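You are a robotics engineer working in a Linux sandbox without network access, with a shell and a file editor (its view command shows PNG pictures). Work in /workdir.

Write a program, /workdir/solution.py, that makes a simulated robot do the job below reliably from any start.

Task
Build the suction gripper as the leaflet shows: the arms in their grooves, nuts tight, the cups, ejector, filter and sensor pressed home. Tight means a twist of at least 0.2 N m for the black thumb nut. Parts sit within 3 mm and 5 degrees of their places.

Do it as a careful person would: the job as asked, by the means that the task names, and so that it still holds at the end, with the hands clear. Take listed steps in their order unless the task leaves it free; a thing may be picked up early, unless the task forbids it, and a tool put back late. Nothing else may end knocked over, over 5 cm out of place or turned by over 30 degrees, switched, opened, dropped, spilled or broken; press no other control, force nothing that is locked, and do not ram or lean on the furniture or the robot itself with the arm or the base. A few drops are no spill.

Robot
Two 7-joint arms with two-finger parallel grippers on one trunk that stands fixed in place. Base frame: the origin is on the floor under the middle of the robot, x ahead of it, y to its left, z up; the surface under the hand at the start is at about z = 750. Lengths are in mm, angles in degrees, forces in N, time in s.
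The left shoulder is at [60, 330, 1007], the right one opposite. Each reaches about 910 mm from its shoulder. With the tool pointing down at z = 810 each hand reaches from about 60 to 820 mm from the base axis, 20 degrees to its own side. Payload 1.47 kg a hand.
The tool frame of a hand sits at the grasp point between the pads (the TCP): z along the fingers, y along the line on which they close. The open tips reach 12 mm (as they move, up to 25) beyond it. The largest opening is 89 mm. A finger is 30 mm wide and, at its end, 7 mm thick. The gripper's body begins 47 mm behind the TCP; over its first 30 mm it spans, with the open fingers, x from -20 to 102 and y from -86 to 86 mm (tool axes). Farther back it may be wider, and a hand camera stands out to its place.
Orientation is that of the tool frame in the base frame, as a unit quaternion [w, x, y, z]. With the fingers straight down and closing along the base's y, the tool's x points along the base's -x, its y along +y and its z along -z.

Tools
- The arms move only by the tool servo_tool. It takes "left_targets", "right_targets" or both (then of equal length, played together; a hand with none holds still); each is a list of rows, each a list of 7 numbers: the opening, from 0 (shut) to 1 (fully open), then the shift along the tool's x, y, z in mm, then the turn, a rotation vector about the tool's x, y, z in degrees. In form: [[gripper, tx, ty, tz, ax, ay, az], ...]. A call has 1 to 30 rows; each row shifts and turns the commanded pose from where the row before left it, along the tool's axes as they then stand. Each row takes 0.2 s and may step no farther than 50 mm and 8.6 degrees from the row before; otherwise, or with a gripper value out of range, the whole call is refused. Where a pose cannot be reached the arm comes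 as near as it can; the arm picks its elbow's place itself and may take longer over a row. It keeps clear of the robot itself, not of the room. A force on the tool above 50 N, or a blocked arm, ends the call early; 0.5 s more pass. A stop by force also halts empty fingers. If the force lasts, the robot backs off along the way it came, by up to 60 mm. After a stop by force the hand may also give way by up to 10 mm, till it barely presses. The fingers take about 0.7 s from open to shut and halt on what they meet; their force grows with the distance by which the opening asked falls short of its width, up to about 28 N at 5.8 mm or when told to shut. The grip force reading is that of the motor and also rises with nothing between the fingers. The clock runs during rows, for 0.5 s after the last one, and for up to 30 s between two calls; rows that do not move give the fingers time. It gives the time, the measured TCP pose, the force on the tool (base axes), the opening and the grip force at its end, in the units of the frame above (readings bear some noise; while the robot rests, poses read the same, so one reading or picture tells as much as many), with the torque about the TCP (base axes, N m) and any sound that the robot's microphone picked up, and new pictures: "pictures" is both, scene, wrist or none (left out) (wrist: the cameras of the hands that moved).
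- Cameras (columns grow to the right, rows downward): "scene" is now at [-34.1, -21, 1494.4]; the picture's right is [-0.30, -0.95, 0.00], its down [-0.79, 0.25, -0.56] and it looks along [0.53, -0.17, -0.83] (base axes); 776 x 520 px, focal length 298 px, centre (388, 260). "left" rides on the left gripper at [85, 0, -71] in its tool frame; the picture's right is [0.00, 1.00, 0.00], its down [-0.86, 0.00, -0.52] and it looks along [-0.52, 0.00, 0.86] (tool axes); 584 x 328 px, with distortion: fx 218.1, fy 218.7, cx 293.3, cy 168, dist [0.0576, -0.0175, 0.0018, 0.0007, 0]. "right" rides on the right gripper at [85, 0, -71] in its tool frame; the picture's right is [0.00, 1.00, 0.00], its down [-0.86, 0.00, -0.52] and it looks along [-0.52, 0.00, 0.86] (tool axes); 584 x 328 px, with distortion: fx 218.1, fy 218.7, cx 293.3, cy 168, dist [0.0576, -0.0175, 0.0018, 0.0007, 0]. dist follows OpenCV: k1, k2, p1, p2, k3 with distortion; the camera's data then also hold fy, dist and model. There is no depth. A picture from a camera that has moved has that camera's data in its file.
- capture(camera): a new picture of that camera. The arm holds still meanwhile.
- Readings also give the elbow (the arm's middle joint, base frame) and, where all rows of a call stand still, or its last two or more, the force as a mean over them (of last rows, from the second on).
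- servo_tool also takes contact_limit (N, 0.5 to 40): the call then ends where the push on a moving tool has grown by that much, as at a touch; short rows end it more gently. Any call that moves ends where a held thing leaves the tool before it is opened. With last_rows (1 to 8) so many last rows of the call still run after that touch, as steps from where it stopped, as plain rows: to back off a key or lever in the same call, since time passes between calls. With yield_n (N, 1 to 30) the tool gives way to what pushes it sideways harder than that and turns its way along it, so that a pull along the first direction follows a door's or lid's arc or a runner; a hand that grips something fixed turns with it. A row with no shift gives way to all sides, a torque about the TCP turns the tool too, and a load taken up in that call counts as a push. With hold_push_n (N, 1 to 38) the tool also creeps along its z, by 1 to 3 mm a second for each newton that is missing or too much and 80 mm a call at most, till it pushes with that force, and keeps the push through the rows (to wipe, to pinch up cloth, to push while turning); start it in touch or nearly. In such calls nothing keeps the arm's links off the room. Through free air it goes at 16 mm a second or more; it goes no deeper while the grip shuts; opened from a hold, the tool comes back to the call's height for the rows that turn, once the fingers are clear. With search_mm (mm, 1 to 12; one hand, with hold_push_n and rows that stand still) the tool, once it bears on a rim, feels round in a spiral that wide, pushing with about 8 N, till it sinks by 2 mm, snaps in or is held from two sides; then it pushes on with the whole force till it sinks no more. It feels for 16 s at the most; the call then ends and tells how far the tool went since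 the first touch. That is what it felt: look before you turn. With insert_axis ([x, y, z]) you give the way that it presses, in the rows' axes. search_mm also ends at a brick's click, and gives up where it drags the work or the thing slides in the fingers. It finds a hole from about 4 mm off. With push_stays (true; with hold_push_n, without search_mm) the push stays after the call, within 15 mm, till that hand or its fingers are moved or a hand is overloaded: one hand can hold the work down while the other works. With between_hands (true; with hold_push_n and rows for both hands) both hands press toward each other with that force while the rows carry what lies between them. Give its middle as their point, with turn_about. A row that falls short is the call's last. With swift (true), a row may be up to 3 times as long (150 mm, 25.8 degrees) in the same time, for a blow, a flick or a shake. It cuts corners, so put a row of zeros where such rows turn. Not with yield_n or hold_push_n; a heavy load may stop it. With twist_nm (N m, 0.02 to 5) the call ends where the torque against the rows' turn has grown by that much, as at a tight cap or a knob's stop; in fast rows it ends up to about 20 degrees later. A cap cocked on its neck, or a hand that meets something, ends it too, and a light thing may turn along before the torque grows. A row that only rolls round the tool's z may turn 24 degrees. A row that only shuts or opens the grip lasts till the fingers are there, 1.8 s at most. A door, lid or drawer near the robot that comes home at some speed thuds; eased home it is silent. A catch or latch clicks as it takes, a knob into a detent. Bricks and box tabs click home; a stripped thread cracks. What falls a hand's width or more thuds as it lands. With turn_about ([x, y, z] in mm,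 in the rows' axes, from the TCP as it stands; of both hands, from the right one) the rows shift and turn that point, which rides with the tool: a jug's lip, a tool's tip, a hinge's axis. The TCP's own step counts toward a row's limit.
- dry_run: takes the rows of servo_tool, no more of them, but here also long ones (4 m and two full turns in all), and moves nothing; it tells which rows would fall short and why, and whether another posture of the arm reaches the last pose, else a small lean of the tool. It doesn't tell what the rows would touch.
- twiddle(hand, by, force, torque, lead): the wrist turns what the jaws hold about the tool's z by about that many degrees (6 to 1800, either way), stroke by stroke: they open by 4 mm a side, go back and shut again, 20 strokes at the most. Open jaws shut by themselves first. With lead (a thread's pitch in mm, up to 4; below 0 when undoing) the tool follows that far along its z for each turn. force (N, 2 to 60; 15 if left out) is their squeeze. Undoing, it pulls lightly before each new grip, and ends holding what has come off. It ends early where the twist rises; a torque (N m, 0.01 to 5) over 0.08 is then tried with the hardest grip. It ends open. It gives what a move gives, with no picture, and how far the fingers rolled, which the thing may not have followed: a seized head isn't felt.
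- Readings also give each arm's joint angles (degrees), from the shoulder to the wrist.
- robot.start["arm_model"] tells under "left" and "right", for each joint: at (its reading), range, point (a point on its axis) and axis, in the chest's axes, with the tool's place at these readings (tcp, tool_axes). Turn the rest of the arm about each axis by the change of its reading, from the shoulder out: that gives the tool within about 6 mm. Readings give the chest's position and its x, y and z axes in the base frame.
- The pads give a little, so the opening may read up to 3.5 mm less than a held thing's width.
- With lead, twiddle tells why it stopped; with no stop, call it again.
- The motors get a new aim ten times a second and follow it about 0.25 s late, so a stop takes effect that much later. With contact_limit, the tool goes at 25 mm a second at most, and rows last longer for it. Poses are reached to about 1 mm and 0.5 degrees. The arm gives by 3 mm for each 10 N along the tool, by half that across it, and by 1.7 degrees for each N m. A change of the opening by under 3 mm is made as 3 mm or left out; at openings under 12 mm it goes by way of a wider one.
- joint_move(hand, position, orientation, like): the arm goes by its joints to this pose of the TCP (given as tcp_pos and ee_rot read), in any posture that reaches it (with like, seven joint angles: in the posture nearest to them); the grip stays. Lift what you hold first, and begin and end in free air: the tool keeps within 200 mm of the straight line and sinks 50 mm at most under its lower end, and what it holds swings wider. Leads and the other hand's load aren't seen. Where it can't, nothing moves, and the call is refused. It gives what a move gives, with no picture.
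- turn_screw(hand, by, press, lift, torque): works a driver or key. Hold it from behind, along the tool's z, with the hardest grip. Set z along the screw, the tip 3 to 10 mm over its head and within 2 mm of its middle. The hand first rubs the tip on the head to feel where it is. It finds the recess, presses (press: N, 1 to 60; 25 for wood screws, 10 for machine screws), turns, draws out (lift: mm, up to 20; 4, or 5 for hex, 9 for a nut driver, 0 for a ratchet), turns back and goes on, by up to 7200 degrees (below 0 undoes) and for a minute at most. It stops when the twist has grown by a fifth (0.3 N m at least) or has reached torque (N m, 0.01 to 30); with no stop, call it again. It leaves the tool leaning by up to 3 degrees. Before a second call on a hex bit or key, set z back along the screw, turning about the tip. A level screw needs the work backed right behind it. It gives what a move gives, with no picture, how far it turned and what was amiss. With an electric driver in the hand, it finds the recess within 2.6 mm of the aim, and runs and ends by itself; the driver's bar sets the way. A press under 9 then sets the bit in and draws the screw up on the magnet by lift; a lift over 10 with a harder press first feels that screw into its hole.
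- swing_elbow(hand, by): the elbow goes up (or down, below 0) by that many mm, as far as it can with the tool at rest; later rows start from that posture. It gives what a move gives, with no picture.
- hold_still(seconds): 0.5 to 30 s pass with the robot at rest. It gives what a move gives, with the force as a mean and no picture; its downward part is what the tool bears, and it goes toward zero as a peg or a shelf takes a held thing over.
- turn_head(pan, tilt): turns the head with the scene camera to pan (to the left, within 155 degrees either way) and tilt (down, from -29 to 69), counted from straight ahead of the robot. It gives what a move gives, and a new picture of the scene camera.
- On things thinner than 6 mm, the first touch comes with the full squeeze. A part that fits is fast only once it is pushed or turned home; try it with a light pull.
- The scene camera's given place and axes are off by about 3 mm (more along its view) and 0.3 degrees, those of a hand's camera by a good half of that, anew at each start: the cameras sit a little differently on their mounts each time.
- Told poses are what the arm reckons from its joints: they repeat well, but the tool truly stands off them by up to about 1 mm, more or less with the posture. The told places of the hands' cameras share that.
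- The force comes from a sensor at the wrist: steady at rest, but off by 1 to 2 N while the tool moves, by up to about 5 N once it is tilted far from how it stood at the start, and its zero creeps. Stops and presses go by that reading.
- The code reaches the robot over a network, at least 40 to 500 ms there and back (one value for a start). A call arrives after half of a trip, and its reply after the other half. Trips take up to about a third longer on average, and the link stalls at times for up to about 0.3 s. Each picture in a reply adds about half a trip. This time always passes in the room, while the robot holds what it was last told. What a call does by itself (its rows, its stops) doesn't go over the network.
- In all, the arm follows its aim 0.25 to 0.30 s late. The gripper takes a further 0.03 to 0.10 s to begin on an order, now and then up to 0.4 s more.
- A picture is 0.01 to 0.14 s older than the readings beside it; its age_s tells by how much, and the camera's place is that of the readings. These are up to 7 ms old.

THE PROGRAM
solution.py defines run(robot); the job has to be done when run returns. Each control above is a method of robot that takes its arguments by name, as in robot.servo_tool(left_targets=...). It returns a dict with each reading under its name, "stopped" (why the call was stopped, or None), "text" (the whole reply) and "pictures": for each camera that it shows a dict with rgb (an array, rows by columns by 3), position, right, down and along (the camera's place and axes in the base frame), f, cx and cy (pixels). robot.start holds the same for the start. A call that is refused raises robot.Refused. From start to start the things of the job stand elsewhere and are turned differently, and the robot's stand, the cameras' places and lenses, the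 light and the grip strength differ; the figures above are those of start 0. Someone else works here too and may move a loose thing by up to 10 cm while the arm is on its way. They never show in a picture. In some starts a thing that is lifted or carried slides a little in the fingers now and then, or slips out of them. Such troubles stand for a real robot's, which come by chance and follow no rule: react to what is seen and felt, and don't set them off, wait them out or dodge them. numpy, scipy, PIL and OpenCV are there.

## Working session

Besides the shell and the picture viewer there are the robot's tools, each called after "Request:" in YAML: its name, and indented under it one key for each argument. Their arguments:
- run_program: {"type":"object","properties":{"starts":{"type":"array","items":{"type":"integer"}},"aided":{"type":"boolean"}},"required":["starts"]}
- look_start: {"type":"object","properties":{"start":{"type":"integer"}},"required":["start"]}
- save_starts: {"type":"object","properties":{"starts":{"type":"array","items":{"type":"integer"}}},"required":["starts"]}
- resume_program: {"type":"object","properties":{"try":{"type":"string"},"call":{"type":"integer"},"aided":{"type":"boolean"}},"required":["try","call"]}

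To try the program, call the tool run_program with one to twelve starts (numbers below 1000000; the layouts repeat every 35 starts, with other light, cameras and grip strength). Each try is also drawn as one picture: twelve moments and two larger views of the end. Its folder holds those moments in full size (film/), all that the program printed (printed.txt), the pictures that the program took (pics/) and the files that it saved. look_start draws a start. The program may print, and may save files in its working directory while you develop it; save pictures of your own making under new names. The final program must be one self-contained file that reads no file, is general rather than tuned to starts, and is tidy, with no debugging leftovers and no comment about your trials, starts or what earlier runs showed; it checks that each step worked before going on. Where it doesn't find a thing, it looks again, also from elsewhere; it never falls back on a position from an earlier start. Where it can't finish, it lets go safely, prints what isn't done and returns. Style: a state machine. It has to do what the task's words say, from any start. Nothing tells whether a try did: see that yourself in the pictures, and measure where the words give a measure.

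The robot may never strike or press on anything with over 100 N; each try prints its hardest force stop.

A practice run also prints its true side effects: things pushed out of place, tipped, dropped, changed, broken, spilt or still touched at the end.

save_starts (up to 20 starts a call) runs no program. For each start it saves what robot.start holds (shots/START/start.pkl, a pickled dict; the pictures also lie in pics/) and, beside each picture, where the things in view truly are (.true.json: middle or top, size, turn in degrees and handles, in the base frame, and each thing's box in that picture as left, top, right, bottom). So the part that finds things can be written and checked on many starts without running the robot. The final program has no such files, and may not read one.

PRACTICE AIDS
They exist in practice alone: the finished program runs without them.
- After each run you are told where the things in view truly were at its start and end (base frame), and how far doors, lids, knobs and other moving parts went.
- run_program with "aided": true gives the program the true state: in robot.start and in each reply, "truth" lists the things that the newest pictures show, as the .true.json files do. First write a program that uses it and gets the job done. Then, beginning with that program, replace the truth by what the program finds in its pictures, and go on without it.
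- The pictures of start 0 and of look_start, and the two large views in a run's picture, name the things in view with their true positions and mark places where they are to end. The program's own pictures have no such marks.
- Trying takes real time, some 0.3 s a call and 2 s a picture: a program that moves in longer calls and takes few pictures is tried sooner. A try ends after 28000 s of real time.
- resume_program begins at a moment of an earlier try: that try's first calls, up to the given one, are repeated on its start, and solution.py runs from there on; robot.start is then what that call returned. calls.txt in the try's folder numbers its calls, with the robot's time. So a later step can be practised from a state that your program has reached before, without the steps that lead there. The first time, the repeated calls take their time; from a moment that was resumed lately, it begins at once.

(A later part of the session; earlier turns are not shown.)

```bash
cd /workdir; cat src/g_job.py
```

```text
# ---------------------------------------------------------------- the job

class Job:
    """The state machine. Each state is a method that gives the next state."""
    FIRST_STATION = vec(490, 170, 1100), vec(580, 190, 750)
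    STATIONS = np.array([((-290, 150, 290), (-220, 170, 0)), ((-90, 390, 280), (-50, 340, 0)),
                         ((120, 300, 290), (50, 250, 0)), ((90, 50, 300), (20, 50, 0))], float)
    SPOTS = vec((0, 0), (1.6, 0), (-1.6, 0), (0, 1.4), (0, -1.4), (3.2, 0), (-3.2, 0),
                (1.8, 1.5), (-1.8, -1.5), (-1.8, 1.5), (1.8, -1.5))
    MOST_TOURS, MOST_TRIES, MOST_MISHAPS = 10, 16, 40
    TWIST, PUSH = 0.3, 32

    def __init__(self, robot):
        self.link, self.world = Link(robot), World()
        self.hands = {side: Hand(self.link, side) for side in SHOULDER}
        self.pilot = Pilot(self.world, self.hands)
        self.random = np.random.default_rng(0)
        self.count = collections.Counter()
        self.hand = self.hands['left']
        self.slot = self.route = self.hold = self.stop = None
        self.part = self.held = None        # the part in work and, while it is held, its pose in the tool's frame
        self.grasped = None                 # that pose as the grasp has left it
        self.hint = None                    # where a part has gone missing
        self.failed = []                    # (side, tool pose) of holds that haven't worked

    def run(self):
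        state = self.survey
        while state:
            try:
                state = state()
            except (Mishap, ArithmeticError, ValueError, IndexError) as mishap:
                print(f'{mishap}.')
                state = self.recover if self.may_try('mishaps', self.MOST_MISHAPS) else self.finish

    def may_try(self, what, most):
        self.count[what] += 1
        return self.count[what] <= most

    # ------------------------------------------------------------ looking

    def look(self):
        picture = self.link.call('capture', camera=self.hand.side)['pictures'][self.hand.side]
        view = View(self.hand, picture)
        if self.held:
            self.part.pose = view.tool @ self.held
        if self.world.board:
            view.balance(self.world.things())
        return view

    def look_from(self, eye, target):
        """A list of the view from eye toward target; it is empty if the hand in work can't get there."""
        along = unit(target - eye)
        right, rolls = unit(across(Y, along)), np.arange(0, 360, 15)
        cameras = Pose(np.stack([right, np.cross(along, right), along], -1) @ spin(2, rolls), eye)
        tools = cameras @ CAMERA_MOUNT.inverse()
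        joints, costs = best_posture(self.hand.side, tools)
        clear = (Room(self.world, []).gaps(tools, FULL_OPENING, False, 20) > 20) & (angle(tools.axis, -Z) < 62)
        costs = np.where(clear, costs + 2 * np.sin(np.radians(rolls)) ** 2, np.inf)
        for best in np.argsort(costs)[:min(3, np.isfinite(costs).sum())]:
            with contextlib.suppress(NoWay):
                self.pilot.travel(self.hand, tools[best], joints[best])
                self.hand.set_opening(FULL_OPENING)
                return [self.look()]
        return []

    def look_around(self, point, out, up, bearings):
        """Views of a point from several sides, by the hand on its side."""
        self.hand = self.hands['left' if point[1] > 0 else 'right']
        back = bearing(SHOULDER[self.hand.side] - point)
        return [view for turned_by in bearings
                for view in self.look_from(point + up * Z + out * heading(back + turned_by), point)]

    def look_closely(self, slot):
        """Two close views of a slot, about square to each other; the first is taken from here if that will do."""
        point = self.world.seat(slot)(slot.kind.solid.middle)
        eye = (self.hand.pose @ CAMERA_MOUNT).inverse()(point)
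        if norm(eye) > 220 or angle(eye, Z) > 30:
            return self.look_around(point, 85, 145, (-45, 45)) or self.look_around(point, 85, 200, (0,))
        views = [self.look()]
        for out in heading(bearing(views[0].camera.pos - point) + vec(90, -90, 60, -60)):
            if len(views) < 2:
                views += self.look_from(point + 145 * Z + 85 * out, point)
        return views

    def tour(self):
        """Views of the whole bench by both hands; each tour stands a little elsewhere than the one before."""
        views, stray = [], 40 * min(self.count['tours'] - 1, 1.5)
        for self.hand in sorted(self.hands.values(), key=lambda hand: hand is not self.hand):
            def visit(station, frame):
                eye, target = frame(station * self.pilot.outward(self.hand))
                shift = stray * self.random.normal(size=3) * (1, 1, 0.3)
                views.extend(self.look_from(eye + shift, target + across(shift, Z) * self.random.uniform(-1, 1.5)))

            visit(np.array(self.FIRST_STATION), Pose())
            if self.world.board or self.world.find_board(views):
                for station in self.STATIONS:
                    visit(station, self.world.board)
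        return views

    def see_held(self, view):
        """Looks how the part has shifted and turned in the fingers since the grasp. The camera can't tell a shift
        along its line of sight, so a shift that it sees is put down mostly to the part's weight."""
        kind, tool = self.part.kind, view.tool
        if kind.is_arm and abs(self.grasped.rot[1, 0]) > 0.5:
            return      # held by a nipple, the arm swivels freely, and it comes level as it is set down
        grasped = squeezed(kind, self.grasped, view.width)
        plain, down = unit(np.cross(Y, grasped(kind.solid.middle) - self.hand.camera.pos)), across(-tool.rot[2], Y)
        slide = unit(plain + 5 * dot(plain, down) * down)
        moves = scipy.linalg.block_diag([slide, Y, np.cross(slide, Y)], np.eye(3))
        pivots = np.arange(-30, 31, 6) if kind.is_arm else np.arange(-12, 13, 6)
        rolls, pinched = [0], (TIP - 6) * Z
        if kind.is_cup:             # the pads squash it
            tool = tool @ Pose(np.diag([1, min(1, (view.width + 1) / np.ptp(grasped(kind.solid.skin(1.5))[:, 1])), 1]))
        if kind is ORANGE_CUP:      # they meet only its rim, on which it can roll as well
            rolls, pinched = np.arange(-24, 25, 6), grasped(kind.solid.high[2] * Z)
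        fit = Fit([(kind.solid, Pose())], tool @ grasped, (1.2, 0.3, 0.2, 0.7 + rolls[-1] / 12, pivots[-1] / 8, 0.7),
                  frame=tool @ Pose(pos=pinched), moves=moves)
        seen, _ = self.world.trace(self.part, [view], fit, grid((0, -3.5, 3.5), [0], [0], rolls, pivots, [0]))
        self.held = tool.inverse() @ seen
        self.part.pose = view.tool @ self.held
        if norm(turn_of(grasped.rot.T @ self.held.rot)) > 8:
            self.grasped = self.held

    def see_slot(self, slot, views):
        """Corrects where the body, or the board, and the slot's arm are."""
        if slot in self.world.sockets:
            self.world.follow_board(views)
        elif not self.world.follow_body(views):
            self.world.body_lost = True
            raise Mishap('the body is not where it was')
        if slot.carrier:
            self.world.follow_arm(slot.carrier, views)

    # ------------------------------------------------------------ moving

    def bias(self, side, tools):
        """The added cost of holds like those that have failed, and of those far from where the hand is."""
        def likeness_to(pose, shift, twist):
            turned_by = np.degrees(np.arccos(np.clip((np.einsum('nij,ij->n', tools.rot, pose.rot) - 1) / 2, -1, 1)))
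            return np.exp(-(norm(tools.pos - pose.pos) / shift) ** 2 - (turned_by / twist) ** 2)

        cost = sum(6 * likeness_to(pose, 12, 25) for failed_side, pose in self.failed if failed_side == side)
        return cost + (2.5 - 2.5 * likeness_to(self.hand.pose, 400, 30) if side == self.hand.side else 3)

    def come_over(self, hold):
        self.hold, self.hand = hold, self.hands[hold.side]
        self.pilot.travel(self.hand, hold.hover, hold.joints)
        self.hand.set_opening(hold.opening)

    def reach_down(self, hold):
        """Takes the open hand from over a hold down to it."""
        hand, out = self.hand, way_out(hold.tool, hold.ducks)
        hand.go(hold.hover, hold.opening)
        for off, stride in (10, 5), (0, 1.5):
            if hand.move(hold.tool.shifted(off * out), stride=stride, contact_limit=4)['stopped']:
                left = dot(hand.pose.pos - hold.tool.pos, out)
                if left > 2.5:
                    raise Mishap(f'the fingers met something {left:.0f} mm short of the {self.part.kind.name}')
                hand.move(hand.aim.shifted(out))
                break

    def lower(self, by, force):
        """Lowers the hand gently; tells whether it met something."""
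        return bool(self.hand.move(self.hand.aim.shifted(-by * Z), stride=1.5, contact_limit=force)['stopped'])

    def withdraw(self, opening=None):
        """Takes the hand up and away from what it has worked on."""
        hand = self.hand
        if opening is not None:
            hand.set_opening(opening)
        out = way_out(hand.aim, self.hold and self.hold.ducks)
        for by, stride in (15, 3), (HOVER - 15, 5):
            if hand.move(hand.aim.shifted(by * out), stride=stride, contact_limit=10)['stopped']:
                raise Mishap(f'the {hand.side} hand was held back')

    def check_held(self):
        if self.hand.width < 6:
            raise Mishap(f'the {self.part.kind.name} is not in the fingers')

    def height_over(self, seat):
        self.check_held()
        return (self.hand.pose @ self.held).pos[2] - seat.pos[2]

    def line_up(self, seat, height):
        """Moves the part from where it was just seen to stand square over a seat; tells how far off it was."""
        pose = self.part.pose
        if self.part.kind.is_arm:
            rot = seat.rot @ spin(2, 180 * (dot(seat.rot[:, 0], pose.rot[:, 0]) < 0)) @ pose.rot.T
        else:
            rot = turn_between(pose.axis, seat.axis)
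        shift = seat.pos + height * Z - pose.pos
        if self.hand.move(self.hand.aim.turned(rot, pose.pos).shifted(shift), stride=5, contact_limit=5)['stopped']:
            self.check_held()
            raise Mishap(f'the {self.part.kind.name} met something over its place')
        return norm(across(shift, Z)) + norm(turn_of(rot)) / 4

    def bear(self, zero, push):
        """Sets how hard the hand pushes down, and yields sideways. zero is the force's reading in free air."""
        hand = self.hand
        return hand.move(hand.aim.shifted(hand.compliance @ (hand.force - zero - push * Z)), stride=0.8)

    def ease_off(self, zero):
        for _ in range(3):
            if norm(self.hand.force - zero) > 2:
                self.bear(zero, 0)

    def press(self, zero, travel):
        """Pushes down harder by steps till something snaps home, then eases off; tells whether the push got firm."""
        hand, snaps, start, stopped = self.hand, self.link.snaps, self.hand.pose.pos, False
        while True:
            push, gone = max((hand.force - zero)[2], 0), hand.pose.pos - start
            if stopped or self.link.snaps > snaps or push > self.PUSH or -gone[2] > travel:
                break
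            step = hand.compliance @ (hand.force - zero - (push + 5) * Z) - Z - across(gone, Z) / 2
            stopped = hand.move(hand.aim.shifted(step), stride=0.8)['stopped']
        self.ease_off(zero)
        return push > self.PUSH - 4

    def is_caught(self):
        """Whether something holds the part against small moves to both sides."""
        hand, middle, line, ends = self.hand, self.hand.aim, unit(across(self.hand.aim.rot[:, 1], Z)), []
        for by in 2, -2:
            hand.move(middle.shifted(by * line), stride=1)
            ends.append(dot(hand.force + hand.pose.pos, line))
        hand.move(middle, stride=1)
        return ends[1] > ends[0]

    def is_fast(self, zero):
        """Whether the part stays against a light pull."""
        self.hand.move(self.hand.aim.shifted(self.hand.compliance @ (6 * Z)), stride=1)
        pull = (zero - self.hand.force)[2]
        self.ease_off(zero)
        return pull > 3

    def slide_on(self, slot):
        """Lowers an arm over its stud, feeling round if it sticks."""
        hand, seat = self.hand, self.world.seat(slot)
        self.lower(self.height_over(seat) + 1.5, 6)
        if self.height_over(seat) > 3:
            hand.servo([[0] * 7] * 3, hold_push_n=10, search_mm=5, insert_axis=(hand.pose.rot.T @ -Z).tolist())
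            hand.aim = hand.pose
        return self.height_over(seat) < slot.entry / 2

    def probe(self, slot, zero):
        """Lowers the part where it is and leans on it; tells whether it has found its stud, nipple or hole."""
        seat = self.world.seat(slot)
        if not self.lower(self.height_over(seat) - slot.slack + 5, 2.5):
            raise Mishap(f'the {self.part.kind.name} met nothing at its place')
        touched = self.height_over(seat)
        if touched < slot.entry - 4:
            return True
        for push in (4, 7, 9) if slot.snaps else (3, 5):
            self.bear(zero, push)
            if touched - self.height_over(seat) > 1.3:
                return True
        return False

    def feel_in(self, slot, zero):
        """Probes at spots round the place, the nearest first, and then takes the part as deep as it will go.
        Tells whether it stays there."""
        hand, seat, snaps = self.hand, self.world.seat(slot), self.link.snaps
        over, line = hand.aim, unit(across(hand.aim.rot[:, 1], Z))
        for number, spot in enumerate(self.SPOTS):
            if number:
                hand.move(hand.aim.shifted((over.pos[2] - hand.aim.pos[2]) * Z), stride=3)
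                hand.move(over.shifted(spot @ [np.cross(Z, line), line]), stride=3)
            if self.probe(slot, zero):
                break
        else:
            return False
        if slot.snaps:
            self.press(zero, slot.entry + 2)
        else:
            self.ease_off(zero)
            self.lower(max(self.height_over(seat) - slot.slack, 0) + 2, 3)
        if self.link.snaps > snaps:
            return True
        if self.part.kind.is_cup:
            return self.is_fast(zero)
        return self.height_over(seat) < slot.entry - 2.8 and self.is_caught()

    def straighten(self, slot):
        """Turns a cup that the fingers hold on its nipple till it stands upright."""
        for _ in range(3):
            views = [self.look()]
            self.see_slot(slot, views)
            if not self.world.follow_part(slot, views) or self.world.astray(slot) or self.world.misfit(slot)[1] < 1.5:
                return
            pose = slot.part.pose
            upright = self.hand.aim.turned(turn_between(pose.axis, self.world.seat(slot).axis), pose.pos + 5 * Z)
            self.hand.move(upright, stride=1, contact_limit=8)

    def leave(self, pose, slot=None):
        """Notes that the part is no longer carried."""
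        self.held, self.part.views = None, []
        self.world.put(self.part, pose, slot)

    # ------------------------------------------------------------ states

    def survey(self):
        """Finds the board, the body and the parts."""
        if not self.may_try('tours', self.MOST_TOURS):
            return self.finish
        views = self.tour()
        if not views or not self.world.map_bench(views):
            self.world.board = None
            return self.survey
        self.world.detect(views)
        return self.choose

    def search(self):
        """Looks for what has gone missing: first near where it was, then all over."""
        world, slot, hint, self.hint = self.world, self.slot, self.hint, None
        if slot.tried and not slot.part and world.missing(slot.kind) and not world.body_lost:
            views = self.look_closely(slot)
            self.see_slot(slot, views)
            world.find_seated(slot, views)
            if slot.part:
                return self.choose
        if hint is not None:
            views = self.look_around(vec(*hint[:2], world.board.pos[2]), 105, 260, (-70, 70))
        elif self.may_try('tours', self.MOST_TOURS):
            views = self.tour()
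        else:
            return self.finish
        if views:
            if world.follow_body(views) or hint is None and world.find_body(views):
                world.body_lost = False
            world.weed(views)
            world.detect(views, True, max(self.count['tours'] - 3, 0))
        self.count['searches'] += hint is None
        return self.choose

    def choose(self):
        """Picks the next thing to do for the first slot that isn't done."""
        world = self.world
        self.slot = slot = next((slot for slot in world.slots if not slot.done), None)
        if not slot:
            return self.inspect
        unseen = any(map(world.missing, KINDS)) and self.count['searches'] < 1
        if world.body_lost or not slot.part and (unseen or not world.loose(slot.kind)):
            return self.search
        if not self.may_try(slot, self.MOST_TRIES):
            return self.finish
        if slot.part:
            return self.verify if slot.kind.is_arm else self.fasten
        for self.part, waits in errands(world, slot):
            self.route = Route(world, self.part, waits, self.bias)
            self.hold = self.route.pick()
            if self.hold:
                self.count['approaches'] = 0
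                return self.approach
        print(f'There is no way to take the {slot.kind.name} where it lies.')
        for part in world.loose(slot.kind):
            world.given_up.append(part)
            world.forget(part)
        return self.search

    def approach(self):
        """Goes over the part and looks at it from close by."""
        self.come_over(self.hold)
        view, before = self.look(), self.part.middle
        if not self.world.refresh(self.part, view):
            print(f'The {self.part.kind.name} is not where it was.')
            self.world.given_up.append(self.part)
            return self.miss_part(self.part.middle)
        hold = self.hold = self.route.pick()
        if not hold or not self.may_try('approaches', 4):
            return self.choose
        near = norm(hold.hover.pos - view.tool.pos) < 25 and norm(turn_of(view.tool.rot.T @ hold.tool.rot)) < 25
        steady = norm(self.part.middle - before) < 8 or self.count['approaches'] > 2
        return self.grasp if near and steady and hold.side == self.hand.side else self.approach

    def miss_part(self, hint):
        self.world.forget(self.part)
        self.held, self.hint, self.count['searches'] = None, hint, 0
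        return self.search

    def grasp(self):
        """Takes the part and lifts it."""
        hand, hold = self.hand, self.hold
        self.reach_down(hold)
        hand.set_opening(0)
        self.held = self.grasped = Pose(pos=(hand.pose.inverse() @ hold.tool).pos * (1, 0, 1)) @ hold.grip.inverse()
        self.count['troubles with this grip'] = 0
        self.check_held()
        self.world.put(self.part, self.part.pose)
        self.withdraw()
        self.check_held()
        return self.carry

    def carry(self):
        """Looks how the part sits in the fingers, and takes it over its next stop."""
        self.check_held()
        self.see_held(self.look())
        found = self.route.leads_on and self.route.place(self.hand.side, self.held.inverse())
        if not found:
            return self.lay_down
        self.stop, self.hold = found
        self.slot.tried |= self.stop.slot is self.slot
        clear = 27 + (self.stop.slot.entry if self.stop.slot else 0)
        self.pilot.travel(self.hand, self.hold.tool.shifted(clear * Z), self.hold.joints, self.part)
        self.check_held()
        return self.mount if self.stop.slot else self.set_down

    def set_down(self):
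        """Leaves the part at a free spot."""
        self.see_held(self.look())
        self.line_up(self.stop.pose, 6)
        self.lower(6.5, 3)
        self.check_held()
        self.leave(self.stop.rest)
        self.part.put_aside = True
        self.withdraw(self.hold.opening)
        return self.choose

    def lay_down(self):
        """Leaves the part at a free spot, tilted just as it is held."""
        hand, spot, yaws = self.hand, self.route.free_spot(), np.arange(-150, 181, 30)
        pose = hand.pose @ self.held
        under = vec(*pose(self.part.kind.solid.middle)[:2], pose(self.part.kind.solid.skin(5))[:, 2].min())
        tools = Pose(spin(2, yaws), spot + 60 * Z) @ hand.pose.shifted(-under)
        joints, costs = best_posture(hand.side, tools, -60)
        best = (costs + abs(yaws) / 30).argmin()
        self.part.pose = pose
        self.pilot.travel(hand, tools[best], joints[best], self.part)
        return self.let_go

    def let_go(self):
        """Lowers the part on to whatever is under it and leaves it there."""
        if self.hand.width > 6:
            self.lower(np.clip(self.hand.pose.pos[2] - TABLE_TOP, 0, 300), 3)
        then = self.miss_part(self.hand.pose.pos)
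        self.withdraw(self.hold.opening)
        return then

    def mount(self):
        """Lines the part up over its slot."""
        slot, grasped = self.stop.slot, self.grasped
        for number, height in enumerate((12, 4, 4, 4, 4)):
            view = self.look()
            self.check_held()
            self.see_slot(slot, [view])
            self.see_held(view)
            if self.grasped is not grasped:
                raise Mishap(f'the {self.part.kind.name} has turned in the fingers')
            if self.line_up(self.world.seat(slot), slot.entry + height) < 1 and number > 1:
                break
        return self.insert

    def insert(self):
        """Puts the part in, and lets it go once it is felt to stay."""
        slot, kind, snaps = self.stop.slot, self.part.kind, self.link.snaps
        if not (self.slide_on(slot) if kind.is_arm else self.feel_in(slot, self.hand.force)):
            raise Mishap(f'the {kind.name} did not go in')
        fast = kind.is_cup or self.link.snaps > snaps
        self.leave(self.world.seat(slot).shifted((not fast) * slot.slack * Z), slot)
        slot.fast = fast
        if kind.is_cup:
            self.straighten(slot)
        self.withdraw(self.hold.opening)
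        return self.verify if slot is self.slot else self.choose

    def verify(self):
        """Looks at the part in its slot."""
        slot, world, self.part = self.slot, self.world, self.slot.part
        views = self.look_closely(slot)
        self.see_slot(slot, views)
        if not world.follow_part(slot, views):
            print(f'The {slot.name} is not in its place.')
            return self.miss_part(world.seat(slot).pos)
        leeway = min(self.count[slot, 'checks'] / 3, 1)
        self.count[slot, 'checks'] += 1
        slot.done = (slot.fast or slot.kind.is_arm) and world.sits_well(slot, 2.3 + leeway / 2, 3 + 1.5 * leeway)
        if slot.done:
            print(f'The {slot.name} is in place.')
            self.failed = []
        elif world.astray(slot) or slot.kind.is_arm:
            world.put(slot.part, slot.part.pose)
        return self.choose

    def fasten(self):
        """Turns a nut tight, presses a fitting home with the fingertips, or a cup by a new grip on it."""
        slot, kind, self.part = self.slot, self.slot.kind, self.slot.part
        grips = turning_grips() if kind is NUT else seating_grips(kind) if kind.is_cup else pressing_grips(kind)
        for _ in range(2):
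            upright = self.world.seat(slot).shifted(self.world.misfit(slot)[0][2] * Z)
            hold = best_hold(grips.holds(Room(self.world, [self.part]), upright, 1, bias=self.bias))
            if not hold:
                raise Mishap(f'the {slot.name} is out of reach')
            self.come_over(hold)
            self.see_slot(slot, [self.look()])
        self.reach_down(hold)
        zero, snaps = self.hand.force, self.link.snaps
        if kind is NUT:
            slot.fast = self.tighten()
        elif kind.is_cup:
            self.hand.set_opening(0)
            if not (slot.fast and self.world.sits_well(slot, 2.3, 14)):
                slot.fast = self.press(zero, slot.entry + 4) or self.link.snaps > snaps
            self.straighten(slot)
            self.hand.set_opening(hold.opening)
        else:
            self.lower(14, 3)
            slot.fast = self.press(zero, slot.entry + 2) or self.link.snaps > snaps
        self.withdraw()
        return self.verify

    def tighten(self):
        hand = self.hand
        for _ in range(4):
            reply = self.link.call('twiddle', hand=hand.side, by=1800, lead=1, torque=self.TWIST)
            hand.aim, hand.opening = hand.pose, hand.width
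            if reply['stopped']:
                return 'torque' in reply['stopped']
        return False

    def inspect(self):
        """Looks over the whole gripper once more, and closely at what seems amiss."""
        world = self.world
        if self.may_try('inspections', 4):
            halves = world.body(grid([0], (70, -70), [95]))
            views = [view for half in halves for view in self.look_around(half, 130, 170, (-60, 60))]
            world.follow_body(views)
            for self.slot in world.slots:
                chosen = world.best_views(views, self.slot.part.middle, 3)
                if chosen and not (world.follow_part(self.slot, chosen) and world.sits_well(self.slot, 3, 5)):
                    return self.verify
        return self.finish

    def recover(self):
        """Gets the hand clear after a mishap. A part that is still held gets a second try, and then a new grip."""
        hand = self.hand
        if self.hold:
            self.failed.append((self.hold.side, self.hold.tool))
        hand.aim = hand.pose
        if not self.held:
            self.withdraw(max(hand.opening, self.hold.opening if self.hold else 0))
            return self.choose if self.world.leaflet else self.survey
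        if hand.width < 6 or not self.may_try('troubles with this grip', 3):
            return self.let_go
        self.withdraw()
        return self.lay_down if self.world.body_lost or self.count['troubles with this grip'] > 1 else self.carry

    def finish(self):
        """Lets go of what is still held, takes the hands clear and tells what isn't done."""
        for step in [self.lay_down, self.let_go] if self.held else []:
            with contextlib.suppress(Mishap):
                step()
        for hand in self.hands.values():
            with contextlib.suppress(Mishap):
                self.pilot.park(hand)
        undone = [slot.name for slot in self.world.slots if not slot.done]
        print('Not done: ' + ', '.join(undone) + '.' if undone else 'The gripper is built.')


def run(robot):
    Job(robot).run()
```

```bash
cd /workdir; sed -n 1,590p src/e_world.py
```

```text
# ---------------------------------------------------------------- the world as it is known

class Relief:
    """The heights of things over the table, in square cells."""
    CELL, CORNER, SHAPE = 2.0, vec(100, -1000), (520, 1000)

    def __init__(self, heights):
        self.heights = heights

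    @classmethod
    def level(cls, height):
        return cls(np.full(cls.SHAPE, height, np.float32))

    def cells(self, points):
        rows, columns = (np.clip(((points[..., i] - self.CORNER[i]) / self.CELL).astype(np.int32), 0, self.SHAPE[i] - 1)
                         for i in (0, 1))
        return rows * self.SHAPE[1] + columns

    def plus(self, things):
        heights = self.heights.copy()
        for solid, pose in things:
            points = pose(solid.skin(1.4))
            np.maximum.at(heights.ravel(), self.cells(points), points[:, 2].astype(np.float32))
        return Relief(heights)

    def widened(self, by):
        size = 2 * round(abs(by) / self.CELL) + 1
        shape = cv2.getStructuringElement(cv2.MORPH_ELLIPSE if size < 22 else cv2.MORPH_RECT, (size, size))
        return Relief((cv2.dilate if by > 0 else cv2.erode)(self.heights, shape))

    def gaps(self, points):
        """How far each point is above the relief."""
        return points[..., 2] - self.heights.ravel()[self.cells(points)]


@dataclass
class Vault:
    """A relief with room under overhangs. Their undersides are kept as the heights of their mirror image."""
    ground: Relief
    tops: Relief
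    undersides: Relief
    MIRROR = Pose(np.diag([1, 1, -1]))

    @classmethod
    def over(cls, ground, overhangs):
        mirror_image = [(solid, cls.MIRROR @ pose) for solid, pose in overhangs]
        return cls(ground, Relief.level(0).plus(overhangs), Relief.level(-9999).plus(mirror_image))

    def plus(self, things):
        return Vault(self.ground.plus(things), self.tops, self.undersides)

    def widened(self, by):
        return Vault(self.ground.widened(by), self.tops.widened(by), self.undersides.widened(by))

    def gaps(self, points):
        under = self.undersides.gaps(points * (1, 1, -1)) - 2
        return np.minimum(self.ground.gaps(points), np.maximum(self.tops.gaps(points), under))


class Chart:
    """What several views show on level planes, in the cells of a frame, and where shapes fit it."""
    CELL = 4.0

    def __init__(self, patches, frame, xs, ys):
        self.patches, self.frame, self.corner = patches, frame, vec(xs[0], ys[0])
        xs, ys = np.arange(*xs, self.CELL), np.arange(*ys, self.CELL)
        self.points = grid(xs, ys, [0]).reshape(len(xs), len(ys), 3)

    def layer(self, height, image_of):
        total, weight = np.zeros(self.points.shape[:2]), np.full(self.points.shape[:2], 0.15)
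        for patch in self.patches:
            pixels, depths = patch.view.project(self.frame(self.points + height * Z))
            seen = patch.view.frames(pixels) & (depths > 20) & (patch.look_up(patch.nearest, pixels) > depths - 25)
            worth = seen * (300 / np.maximum(depths, 200)) ** 2
            total += worth * patch.view.sample(image_of(patch), (pixels - patch.low) / patch.step)
            weight += worth
        return (total / weight).astype(np.float32)

    def evidence(self, height, material, beside=()):
        """The evidence for a material; what looks like one of those beside it counts a little, too."""
        return self.layer(height, lambda patch: np.max(
            [patch.evidence(material), *[np.minimum(patch.evidence(other), 1) for other in beside]], 0))

    def places(self, shapes, yaws, apart=20, stance=Pose()):
        """Yields (score, pose) for the best places of a figure, the best first. shapes pairs layers with the
        rectangles (x0, x1, y0, y1, weight) that should lie on them; stance is how it stands over the plane."""
        best, turned = np.full(self.points.shape[:2], -np.inf), np.zeros(self.points.shape[:2])
        half = max(np.hypot(np.abs(box[:2]).max(), np.abs(box[2:4]).max()) for _, boxes in shapes for box in boxes)
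        line = np.arange(-(half // self.CELL), half // self.CELL + 1) * self.CELL
        for yaw in yaws:
            x, y, _ = (grid(line, line, [0]) @ spin(2, yaw)).T
            score = 0
            for layer, boxes in shapes:
                masks = [(x >= x0) & (x <= x1) & (y >= y0) & (y <= y1) for x0, x1, y0, y1, _ in boxes]
                kernel = sum(mask * box[4] / max(mask.sum(), 1) for mask, box in zip(masks, boxes))
                score = score + cv2.filter2D(layer, -1, kernel.reshape(len(line), -1), borderType=cv2.BORDER_CONSTANT)
            turned[score > best] = yaw
            best = np.maximum(best, score)
        while True:
            cell = np.unravel_index(best.argmax(), best.shape)
            yield best[cell], self.frame @ Pose(spin(2, turned[cell]), self.points[cell]) @ stance
            best[norm(self.points - self.points[cell]) < apart] = -np.inf

    def proposals(self, kind, fallen):
        """Yields (score, pose) for the places where a part may be, the best first. One that has fallen may also
        lie on other things, or lean on them."""
        stances = [(12, 0), (47, 0), (82, 0)][:3 if fallen else 1]
        half, streams = kind.solid.high[0], []
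        if kind.is_arm and fallen:
            stances += [(12 + half * np.sin(np.radians(pitch)), pitch) for pitch in (14, 28, 42, 56)]
        for height, pitch in stances:
            stance = Pose(spin(1, pitch), height * Z)
            if not kind.is_arm:
                layer = self.evidence(height - 2, kind.colour, set(kind.solid.material))
                streams.append(self.places([(layer, [(-7, 7, -7, 7, 1)])], [0], 20, stance))
                continue
            ends, shapes = stance(np.linspace(-half, half, 5 if pitch else 2)[:, None] * X), []
            for (x0, _, z0), (x1, _, z1) in itertools.pairwise(ends):
                layer = np.max([self.evidence((z0 + z1) / 2 + off, kind.colour) for off in (-8, 5)], 0)
                strips = (-7, 7, 1), (18, 26, -0.15), (-26, -18, -0.15)
                shapes.append((layer / (len(ends) - 1), [(x0, x1, *strip) for strip in strips]))
            streams.append(self.places(shapes, np.arange(0, 360, 6) if pitch else np.arange(0, 180, 4), 25, stance))
        return heapq.merge(*streams, key=lambda pair: -pair[0])


@dataclass(eq=False)
class Part:
    """A part whose place is known, with the views that have shown it there."""
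    kind: Kind
    pose: Pose
    views: list = field(default_factory=list)
    slot: object = None
    stays_free: bool = False    # whether it is known to stay within reach as the gripper grows
    put_aside: bool = False

    @property
    def middle(self):
        return self.pose(self.kind.solid.middle)

    @property
    def thing(self):
        return self.kind.solid, self.pose


@dataclass(eq=False)
class Slot:
    """A place for a part on the body, or on the arm in another slot."""
    name: str
    kind: Kind
    seat: Pose
    entry: float            # how far above its seat the part first meets the stud, nipple or port
    slack: float            # how far above its seat it comes to rest unless it is pressed or turned
    snaps: bool = False     # whether it is a push fit
    carrier: object = None
    part: Part = None
    place: Pose = None      # where the part was seen, in the body's frame
    tried: bool = False     # whether a part has been brought to it
    fast: bool = False      # whether the part has been felt or heard to be home
    done: bool = False


def leaflet_slots():
    """The slots in the order in which the leaflet fills them."""
    sides = ('left', 'right', 'middle')
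    arms = [Slot(f'{side} arm', kind, Pose(pos=(0, y, 67)), 27, 0)
            for side, kind, y in zip(sides, (LONG_ARM, LONG_ARM, SHORT_ARM), STUDS)]
    nuts = [Slot(f'{side} nut', NUT, Pose(pos=(0, y, 81)), 13, 5.3) for side, y in zip(sides, STUDS)]
    cups = [Slot(f'{end} cup of the {arm.name}', kind, Pose(pos=(sign * arm.kind.reach, 0, 35.7)), 9.3, 7.5, True, arm)
            for arm, kind in zip(arms, (BLUE_CUP, BLUE_CUP, ORANGE_CUP)) for end, sign in (('far', 1), ('near', -1))]
    fittings = [Slot(kind.name, kind, Pose(pos=(*port, 67.4)), 10, 4.4, True) for kind, port in zip(FITTINGS, PORTS)]
    return arms + nuts + cups + fittings


def tumbled(kind, guesses):
    """Poses from rows of the part's middle, yaw, pitch and roll."""
    rot = spin(2, guesses[..., 3]) @ spin(1, guesses[..., 4]) @ spin(0, guesses[..., 5])
    return Pose(rot, guesses[..., :3] - rot @ kind.solid.middle)


def guess_of(kind, pose):
    middle = pose(kind.solid.middle)
    if kind.is_arm:
        return np.r_[middle, Rotation.from_matrix(np.array(pose.rot)).as_euler('ZYX', degrees=True)]
    return np.r_[middle, bearing(pose.axis), angle(pose.axis, Z), 0]


def at_rest(kind, guesses):
    """The guesses, each turned to the nearest way in which the part can lie on a level surface."""
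    free, level = (5, 4) if kind.is_arm else (4, 5)
    rests = np.r_[kind.rests, np.negative(kind.rests)]
    guesses = guesses.copy()
    guesses[:, free] = rests[abs(guesses[:, free, None] - rests).argmin(1)]
    guesses[:, level] = 0
    return guesses


def bulk_of(kind):
    """The middle of what has the part's own colour."""
    bounds = kind.solid.bounds[kind.solid.material == kind.colour]
    return np.average(bounds.mean(2), 0, np.ptp(bounds, axis=2).prod(1))


def all_ways(kind, place):
    """Guesses for the ways in which a part may lie with its bulk at a place."""
    if kind.is_arm:
        yaw, pitch, _ = guess_of(kind, place)[3:]
        ways = grid([yaw], [pitch], (0, 0, 0, 20, -20, 40, -40, 55, -55, 90, -90, 90, -90))
    else:
        ways = np.r_[grid([0, 90, 180], [0, 180], [0]), grid(np.arange(0, 360, 60), [30], [0]),
                     grid(np.arange(0, 360, 24), [rest for rest in kind.rests if 0 < rest < 180], [0])]
    guesses = np.c_[np.tile(place.pos, (len(ways), 1)), ways]
    guesses[:, :3] += tumbled(kind, guesses).rot @ (kind.solid.middle - bulk_of(kind))
    return guesses


def evolve(scores_of, guesses, scale, rounds, tidy=None):
    """The best row that is bred from the guesses. Each round keeps some rows and gives each a brood, shifted and
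    turned at random by so much."""
    random = np.random.default_rng(0)
    best, scores = guesses, np.zeros(len(guesses))
    for keep, brood, shift, twist in rounds:
        best = best[np.argsort(-scores, kind='stable')[:keep]]
        rows = np.repeat(best, brood, 0)
        child = np.arange(len(rows)) % brood > 0
        noise = random.normal(size=rows.shape) * (random.random(rows.shape) < 0.65)
        rows += noise * scale * np.repeat((shift, twist), 3) * child[:, None]
        if tidy:
            tidy(rows, child[:, None] & (random.random((len(rows), 2)) < (0.45, 0.65)))
        scores = scores_of(rows).reshape(len(best), brood)
        best, scores = rows.reshape(len(best), brood, 6)[np.arange(len(best)), scores.argmax(1)], scores.max(1)
    return best[scores.argmax()]


def quality_of(witnesses, pose):
    """The mean evidence for a pose: about 2 where a part is there, under 0.5 where it isn't."""
    evidence, area = np.sum([witness.judge(pose) for witness in witnesses], 0)
    return evidence / max(area, 150)


class World:
    """Where the board, the body and the parts are, as the pictures have shown."""
    WIDE = ((48, 7, 5.0, 10), (16, 18, 4.0, 10), (9, 26, 2.8, 7), (5, 40, 2.0, 5), (3, 50, 1.3, 3.5),
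            (2, 60, 0.8, 2.2), (1, 80, 0.5, 1.4), (1, 80, 0.3, 1.0))
    CLOSE = ((6, 40, 2.0, 5), (6, 30, 1.3, 3.5), (4, 30, 1.0, 2.5), *WIDE[5:])
    NARROW = ((999, 1, 0, 0), (12, 16, 3, 3), (6, 24, 2, 2), (3, 36, 1.2, 1.2), (2, 40, 0.7, 0.7),
              (1, 60, 0.4, 0.4), (1, 60, 0.2, 0.2))
    SHADES = 0.5, 1.0       # by how much the log brightness of a part may sink under the hand
    WORK_AREA = (-420, 270), (-540, 540)
    BRINK = 245.0                       # nearer to the robot than this, the table's edge mimics parts
    OUTLINED = 0.45                     # the share of its edges that shows a part to be there
    THERE, STILL_THERE = 0.6, 0.3       # the qualities that show a part somewhere, and where it is expected

    def __init__(self):
        self.board = self.body = self.leaflet = self.floor = self.cloths = None
        self.bench = self.firm_bench = Relief.level(TABLE_TOP + 130)
        self.folds, self.body_lost = [], False
        self.parts, self.slots = [], leaflet_slots()
        self.given_up = []      # parts that a close look hasn't borne out, or that couldn't be got at
        self.sockets = [Slot('socket', None, Pose(pos=(-90, y, 3)), 9, 0) for y in SOCKETS]

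    def seat(self, slot):
        if slot in self.sockets:
            return self.board @ slot.seat
        if slot.carrier:
            return self.body @ (slot.carrier.place if slot.carrier.part else slot.carrier.seat) @ slot.seat
        return self.body @ slot.seat

    def mounted(self):
        return [slot for slot in self.slots if slot.part]

    def loose(self, kind=None):
        return [part for part in self.parts if part.slot not in self.slots and kind in (None, part.kind)]

    def missing(self, kind):
        return kind.count - sum(part.kind is kind for part in self.parts)

    def put(self, part, pose, slot=None):
        """Notes that a part is at this pose now, in a slot or in none."""
        if part.slot and part.slot is not slot:
            part.slot.part, part.slot.fast, part.slot.done = None, False, False
        part.pose, part.slot = pose, slot
        if slot:
            slot.part, slot.place = part, self.body.inverse() @ pose

    def forget(self, part):
        self.put(part, part.pose)
        self.parts.remove(part)

    def move_body(self, pose):
        self.body = pose
        for slot in self.mounted():
            slot.part.pose = pose @ slot.place

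    def things(self, without=()):
        """The known things as (solid, pose); without names parts, or the solids of the board or the body."""
        fixed = [(SURROUNDINGS, self.board), (KIT_BOARD, self.board), (LEAFLET, self.leaflet), (BODY, self.body)]
        return ([thing for thing in fixed if thing[1] is not None and thing[0] not in without]
                + [part.thing for part in self.parts if part not in without])

    def ground(self, without, firm):
        return (self.firm_bench if firm else self.bench).plus(self.things([SURROUNDINGS, KIT_BOARD, LEAFLET, *without]))

    def relief(self, without=(), firm=False):
        return self.ground(without, firm).plus([] if firm else self.folds)

    def overhangs(self):
        """The firm things that parts can lie under."""
        return [(BEAM, self.body)] + [slot.part.thing for slot in self.mounted()]

    def vault(self, without, firm):
        ground = self.ground([*without, BODY, *(slot.part for slot in self.mounted())], firm)
        return Vault.over(ground.plus([(FOOT, self.body)]), self.overhangs() + ([] if firm else self.folds))
< truncated lines 314-339 >
...)]
        _, pose = next(chart.places([(chart.layer(-BOARD_THICKNESS, self.bareness), foot)], np.arange(-10, 11)))
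        fit = Fit([(LEAFLET, LEAFLET_LEAN)], pose.shifted(-BOARD_THICKNESS * Z), (4, 4, 0.01, 0.01, 0.01, 1), patches)
        self.leaflet = fit.solved().pose @ LEAFLET_LEAN

    def body_fit(self, views, shift, twist, aside=0):
        arms = [slot for slot in self.mounted() if slot.kind.is_arm]
        rest = self.things([BODY] + [slot.part for slot in arms])
        level = Pose(self.board.rot @ spin(2, bearing(self.board.rot.T @ self.body.rot[:, 0])),
                     vec(*self.body.pos[:2], self.board.pos[2]) + aside)
        return Fit([(BODY, Pose())] + [(slot.kind.solid, slot.place) for slot in arms], level,
                   (shift, shift, 0.6, 0.1, 0.1, twist), [Patch(view, rest, step=2) for view in views])

    def follow_body(self, views):
        """Corrects the body's pose, if the views show enough of it there or a little to a side."""
        for shift in 0 * X, 5 * X, -5 * X, 5 * Y, -5 * Y:
            fit = self.body_fit(views, 2, 0.7, shift).solved((7, 5, 3, 2, 2))
            if fit.support > 0.4 and fit.matches > 80:
                self.move_body(fit.pose)
                return True
        return False

    def follow_board(self, views):
        patches = [Patch(view, self.things([KIT_BOARD]), step=2) for view in views]
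        self.board = Fit([(KIT_BOARD, Pose())], self.board, (1.2, 1.2, 0.3, 0.02, 0.02, 0.05), patches).solved().pose

    def follow_arm(self, slot, views):
        """Corrects how a mounted arm lies in its groove."""
        patches = [Patch(view, self.things([slot.part]), step=2) for view in views]
        fit = Fit([(slot.kind.solid, Pose())], slot.part.pose, (0.4, 0.4, 0.2, 0.2, 0.15, 1), patches).solved()
        if fit.support > 0.4:
            self.put(slot.part, fit.pose, slot)

    def follow_part(self, slot, views):
        """Corrects the pose of the part in a slot; tells whether the views show it there."""
        part, seat = slot.part, self.seat(slot)
        self.put(part, seat, slot)
        heights = np.unique([0, slot.slack, slot.entry / 2, slot.entry])
        if slot.kind.is_arm:
            guesses, spread = grid([0], [0], np.r_[heights, 5], [0], (0, -5, 5), (0, -5, 5)), vec(0.6, 0.6, 1, 1, 1, 2)
        else:
            guesses, spread = grid([0], [0], heights, (0, -10, 10), (0, -10, 10), [0]), vec(0.5, 0.5, 3, 3, 3, 0.01)
        pose, quality = self.trace(part, views, Fit([(slot.kind.solid, Pose())], seat, spread), guesses)
        self.put(part, pose, slot)
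        return quality + 4 * max(self.outlined(part, views).support - 0.35, 0) > self.STILL_THERE

    def find_seated(self, slot, views):
        """Looks whether a part that has gone missing sits in this slot."""
        self.parts.append(Part(slot.kind, self.seat(slot)))
        self.put(self.parts[-1], self.seat(slot), slot)
        if not self.follow_part(slot, views) or self.astray(slot):
            self.forget(slot.part)

    def misfit(self, slot):
        """How far the part in a slot is shifted and turned from its seat."""
        off = self.seat(slot).inverse() @ slot.part.pose
        return off.pos, norm(turn_of(off.rot)) if slot.kind.is_arm else angle(off.axis, Z)

    def sits_well(self, slot, most_shift, most_turn):
        shift, turned_by = self.misfit(slot)
        return norm(shift) < most_shift and turned_by < most_turn

    def astray(self, slot):
        """Whether the part lies so that it can't be on its stud or nipple, or in its port."""
        shift, turned_by = self.misfit(slot)
        return norm(across(shift, Z)) > 3 or turned_by > 14

    def find_body(self, views, least=0.4):
        """Looks for the body all over the board; it is found if at least this share of its edges shows."""
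        rest = self.things([BODY] + [slot.part for slot in self.mounted()])
        chart = Chart([Patch(view, rest, step=2) for view in views], self.board, (-300, 260), (-350, 350))
        shapes = [(chart.evidence(67, SILVER), [(-16, 16, -130, 130, 2)]),
                  (chart.evidence(12, PLATE), [(30, 62, -86, 86, 1), (-50, -30, -86, 86, 1)]),
                  (chart.evidence(67, BLOCK), [(22, 40, 44, 68, 0.5), (-40, -22, 44, 68, 0.5)])]
        before = self.body
        self.move_body(next(chart.places(shapes, np.arange(-45, 46, 3)))[1])
        fit = self.body_fit(views, 5, 2).solved((5, 4, 3, 2))
        self.move_body(fit.pose if fit.support > least else before)
        return fit.support > least

    def map_bench(self, views):
        """Finds the board, the body and the leaflet exactly, and how the cameras truly sit on the hands."""
        if not self.find_board(views):
            return False
        for view in views + views:
            view.balance(self.things())
        rest = self.things([KIT_BOARD])
        board = Fit([(KIT_BOARD, Pose())], self.board, (5, 5, 0.4, 0.03, 0.03, 1.5),
                    [Patch(view, rest, step=2) for view in views])
        self.board = board.solved((8, 6, 4, 3)).pose
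        self.find_body(views, 0)
        body = self.body_fit(views, 5, 2)
        cameras, jaw_fits = {}, []
        for hand in dict.fromkeys(view.hand for view in views):
            cameras[hand] = Fit([], CAMERA_MOUNT, (1.2, 1.2, 2.2, 0.2, 0.2, 0.2))
            patches = [Patch(view, self.things(), step=2, jaws_hide=False) for view in views if view.hand is hand]
            jaw_fits.append(Fit([(fingers(patches[0].view.width), Pose())], Pose(), (0.2, 0.1, 0.2, 0.01, 0.01, 0.01),
                                patches[:3], carried=True))
        fit_edges([board, body, *jaw_fits], np.repeat((12, 9, 7, 5, 4, 3, 2), 3), cameras)
        self.board, self.body = board.pose, body.pose
        self.find_leaflet(views)
        self.lay_out()
        return board.support > 0.45 and body.support > 0.45

    def lay_out(self):
        """Works out the heights of what parts lie on, of all that stands still, and of that without cloth fringes."""
        table = Relief.level(self.board.pos[2] - BOARD_THICKNESS)
        self.floor = table.plus([(Solid([PANEL, *RESTS]), self.board)])
        self.cloths = table.plus([(Solid(SURROUNDINGS.boxes[1:], SURROUNDINGS.cones), self.board)])
        self.folds = [(FOLD, self.board)]
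        self.bench, self.firm_bench = (relief.plus([(KIT_BOARD, self.board), (LEAFLET, self.leaflet)])
                                       for relief in (self.cloths, self.cloths.widened(-18)))
        Solid.skin.cache_clear()

    def best_views(self, views, point, count):
        """The views that show a point largest and with least in its way."""
        worth = []
        for view in views:
            pixels, depths = view.project(point + grid((-9, 9), (-9, 9), (0, 9)))
            seen = view.frames(pixels, 3) & (depths > 40)
            for solid, pose in (jaws(round(view.width)), view.tool), (BODY, self.body):
                seen &= solid.cast(pose, view.camera.pos, view.rays(pixels))[0] > depths - 15
            worth.append(seen.mean() ** 2 / depths.mean() ** 2 if seen.mean() > 0.4 else 0)
        return [views[i] for i in np.argsort(worth)[::-1][:count] if worth[i]]

    def witnesses(self, kind, poses, margin, views, part=None, shades=()):
        around, things = poses(kind.solid.hull(margin)).reshape(-1, 3), self.things([part])
        return [Witness(view, things, kind.solid, around, 2200 if kind.is_arm else 1100, shades) for view in views]

    def settle(self, kind, guesses, views, part=None, rounds=WIDE):
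        """The pose near the guesses at which a loose part best accounts for the views, and its quality."""
        witnesses = self.witnesses(kind, tumbled(kind, guesses), 2 * rounds[0][2] + 2, views, part)
        underside = kind.solid.skin(5)
        floors = self.floor.plus([(Solid(BODY.boxes[:1]), self.body)]), self.relief([part])

        def gaps_of(rows):
            """How far the part is over the floor or, if that is nearer, over the tops of other things."""
            points = tumbled(kind, rows)(underside)
            low, high = (floor.gaps(points).min(-1) for floor in floors)
            return np.where(abs(high) < low - 8, high, low)

        def tidy(rows, chosen):
            rested, dropped = chosen.T
            rows[rested] = at_rest(kind, rows[rested])
            rows[dropped, 2] -= gaps_of(rows[dropped])

        def scores_of(rows):
            total = sum(witness.judge(tumbled(kind, rows))[0] for witness in witnesses)
            askew = np.minimum(norm(at_rest(kind, rows) - rows) / 5, 1) ** 2
            gaps = gaps_of(rows)
            buried = np.maximum(-gaps - 1, 0) + np.maximum(-self.bench.gaps(rows[:, :3]), 0)
            return total - abs(total) * (0.03 * askew + 0.02 * np.log1p((gaps / 1.5) ** 2) + 0.02 * buried)

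        scale = vec(1, 1, 0.7, 0.25, 0.2, 1.5) if kind.is_arm else vec(1, 1, 0.7, 1.3, 0.8, 0)
        pose = tumbled(kind, evolve(scores_of, guesses, scale, rounds, tidy))
        return pose, quality_of(witnesses, pose)

    def trace(self, part, views, fit, guesses):
        """Follows a part that is held or mounted by the moves of a fit, not far beyond the guesses for them, and
        only if the edges bear that out. Gives its pose and the pose's quality."""
        things = self.things([part])
        low, high = guesses.min(0) - 2 * fit.spread, guesses.max(0) + 2 * fit.spread
        witnesses = self.witnesses(part.kind, fit.pose_after(guesses), 5, views, part, self.SHADES)
        area = sum(witness.judge(fit.pose)[1] for witness in witnesses)

        def scores_of(rows):
            total = sum(witness.judge(fit.pose_after(rows))[0] for witness in witnesses)
            return total - 0.05 * area * np.log1p((rows / fit.spread) ** 2).sum(-1)

        row = evolve(scores_of, guesses, np.minimum(fit.spread, (1, 1, 1, 2, 2, 2)), self.NARROW,
                     lambda rows, _: np.clip(rows, low, high, out=rows))
        around = fit.pose_after(np.array([0 * row, row]))(part.kind.solid.hull(8)).reshape(-1, 3)
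        fit.patches = [Patch(view, things, around) for view in views]
        moved = copy.copy(fit)
        moved.moved, moved.spread = row, np.maximum(fit.spread, abs(row) / 2)
        if moved.solved((2.5, 2, 2)).support > fit.solved((2.5, 2, 2)).support + 0.02 * norm(row / fit.spread) - 0.04:
            fit = moved
        return fit.pose, quality_of(witnesses, fit.pose)

    def outlined(self, part, views):
        """The fit of a part to the edges alone, which also show where it glares or mirrors."""
        patches = [Patch(view, self.things([part]), part.pose(part.kind.solid.hull(8))) for view in views]
        fit = Fit([(part.kind.solid, Pose())], part.pose, (1, 1, 0.3, 1, 1, 1), patches, Pose(pos=part.middle))
        return fit.solved()

    def stands_out(self, part, views, least):
        """Whether a part has a vivid colour or this share of its edges shows: cloth and shadows mimic the others."""
        return part.kind.colour in (BLUE, ORANGE, RED, GREEN) or self.outlined(part, views).support > least

    def is_borne(self, kind, pose, relief, most):
        """Whether a part would be on the table, with the relief close under it; an arm, under both its halves."""
        skin, middle = kind.solid.skin(5), pose(kind.solid.middle)
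        gaps = relief.gaps(pose(skin))
        halves = (skin[:, 0] > 0, skin[:, 0] < 0) if kind.is_arm else (...,)
        on_table = middle[0] > self.BRINK and self.bench.gaps(middle) > -12
        return on_table and all(gaps[half].min() < most for half in halves)

    def refresh(self, part, view):
        """Corrects a loose part's pose from a close view, if that shows it near there."""
        kind = part.kind
        bulk = Pose(part.pose.rot, part.pose(bulk_of(kind)))
        known = np.tile(guess_of(kind, part.pose), (6, 1))
        pose, quality = self.settle(kind, np.r_[known, all_ways(kind, bulk)], [view], part)
        if quality < self.THERE:
            fit = self.outlined(part, [view])
            if fit.support > self.OUTLINED:
                self.put(part, fit.pose, part.slot)
            return fit.support > self.OUTLINED
        stayed = norm(pose(bulk_of(kind)) - bulk.pos) < 6
        part.views = [view] + (part.views[:3] if stayed else [])
        end_for_end = pose @ Pose().turned(spin(1, 180), bulk_of(kind))
        rivals = [guess_of(kind, rival) for rival in (pose, end_for_end, part.pose if stayed else pose)]
        pose, _ = self.settle(kind, np.array(2 * rivals), part.views, part, self.CLOSE)
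        self.put(part, pose, part.slot if norm(pose.pos - part.pose.pos) < 6 else None)
        return self.stands_out(part, [view], 0.27)

    def weed(self, views):
        """Forgets the loose parts that the views show not to be at their places."""
        for part in self.loose():
            chosen = self.best_views(views, part.middle, 2)
            if (chosen and quality_of(self.witnesses(part.kind, part.pose, 2, chosen, part), part.pose) < -0.5
                    and self.outlined(part, chosen).support < self.OUTLINED):
                self.forget(part)

    def detect(self, views, fallen=False, leniency=0):
        """Looks in the views for the parts whose places aren't known. What has led the hand astray before counts
        for less, till leniency makes up for that."""
        chart = Chart([Patch(view, self.things(), step=2) for view in views], self.board, *self.WORK_AREA)
        for kind in filter(self.missing, KINDS):
            relief = self.cloths.plus(self.things([SURROUNDINGS, LEAFLET])).widened(8)
            found, budget = [], self.missing(kind) + 14 + 10 * (fallen + leniency)
            for score, place in chart.proposals(kind, fallen):
                if score < (0.1 if self.missing(kind) > 0 else 0.6) or not budget:
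                    break
                taken = [norm(part.pose(part.kind.solid.skin(5)) - place.pos).min() for part in self.parts]
                borne = self.is_borne(kind, place @ Pose(pos=-kind.solid.middle), relief, 20)
                chosen = borne and min(taken, default=99) > 9 and self.best_views(views, place.pos, 4)
                if not chosen:
                    continue
                budget -= 1
                pose, quality = self.settle(kind, all_ways(kind, place), chosen)
                part = Part(kind, pose, chosen)
                doubts = sum(other.kind is kind and norm(other.middle - part.middle) < 25 for other in self.given_up)
                quality -= 0.5 * max(doubts - leniency, 0)
                if (quality > self.THERE and self.is_borne(kind, pose, relief, 16)
                        and self.stands_out(part, chosen, 0.5 - 0.04 * leniency)):
                    found.append((quality, part))
                    self.parts.append(part)
            for _, part in sorted(found, key=lambda pair: pair[0])[:max(0, -self.missing(kind))]:
                self.parts.remove(part)
```

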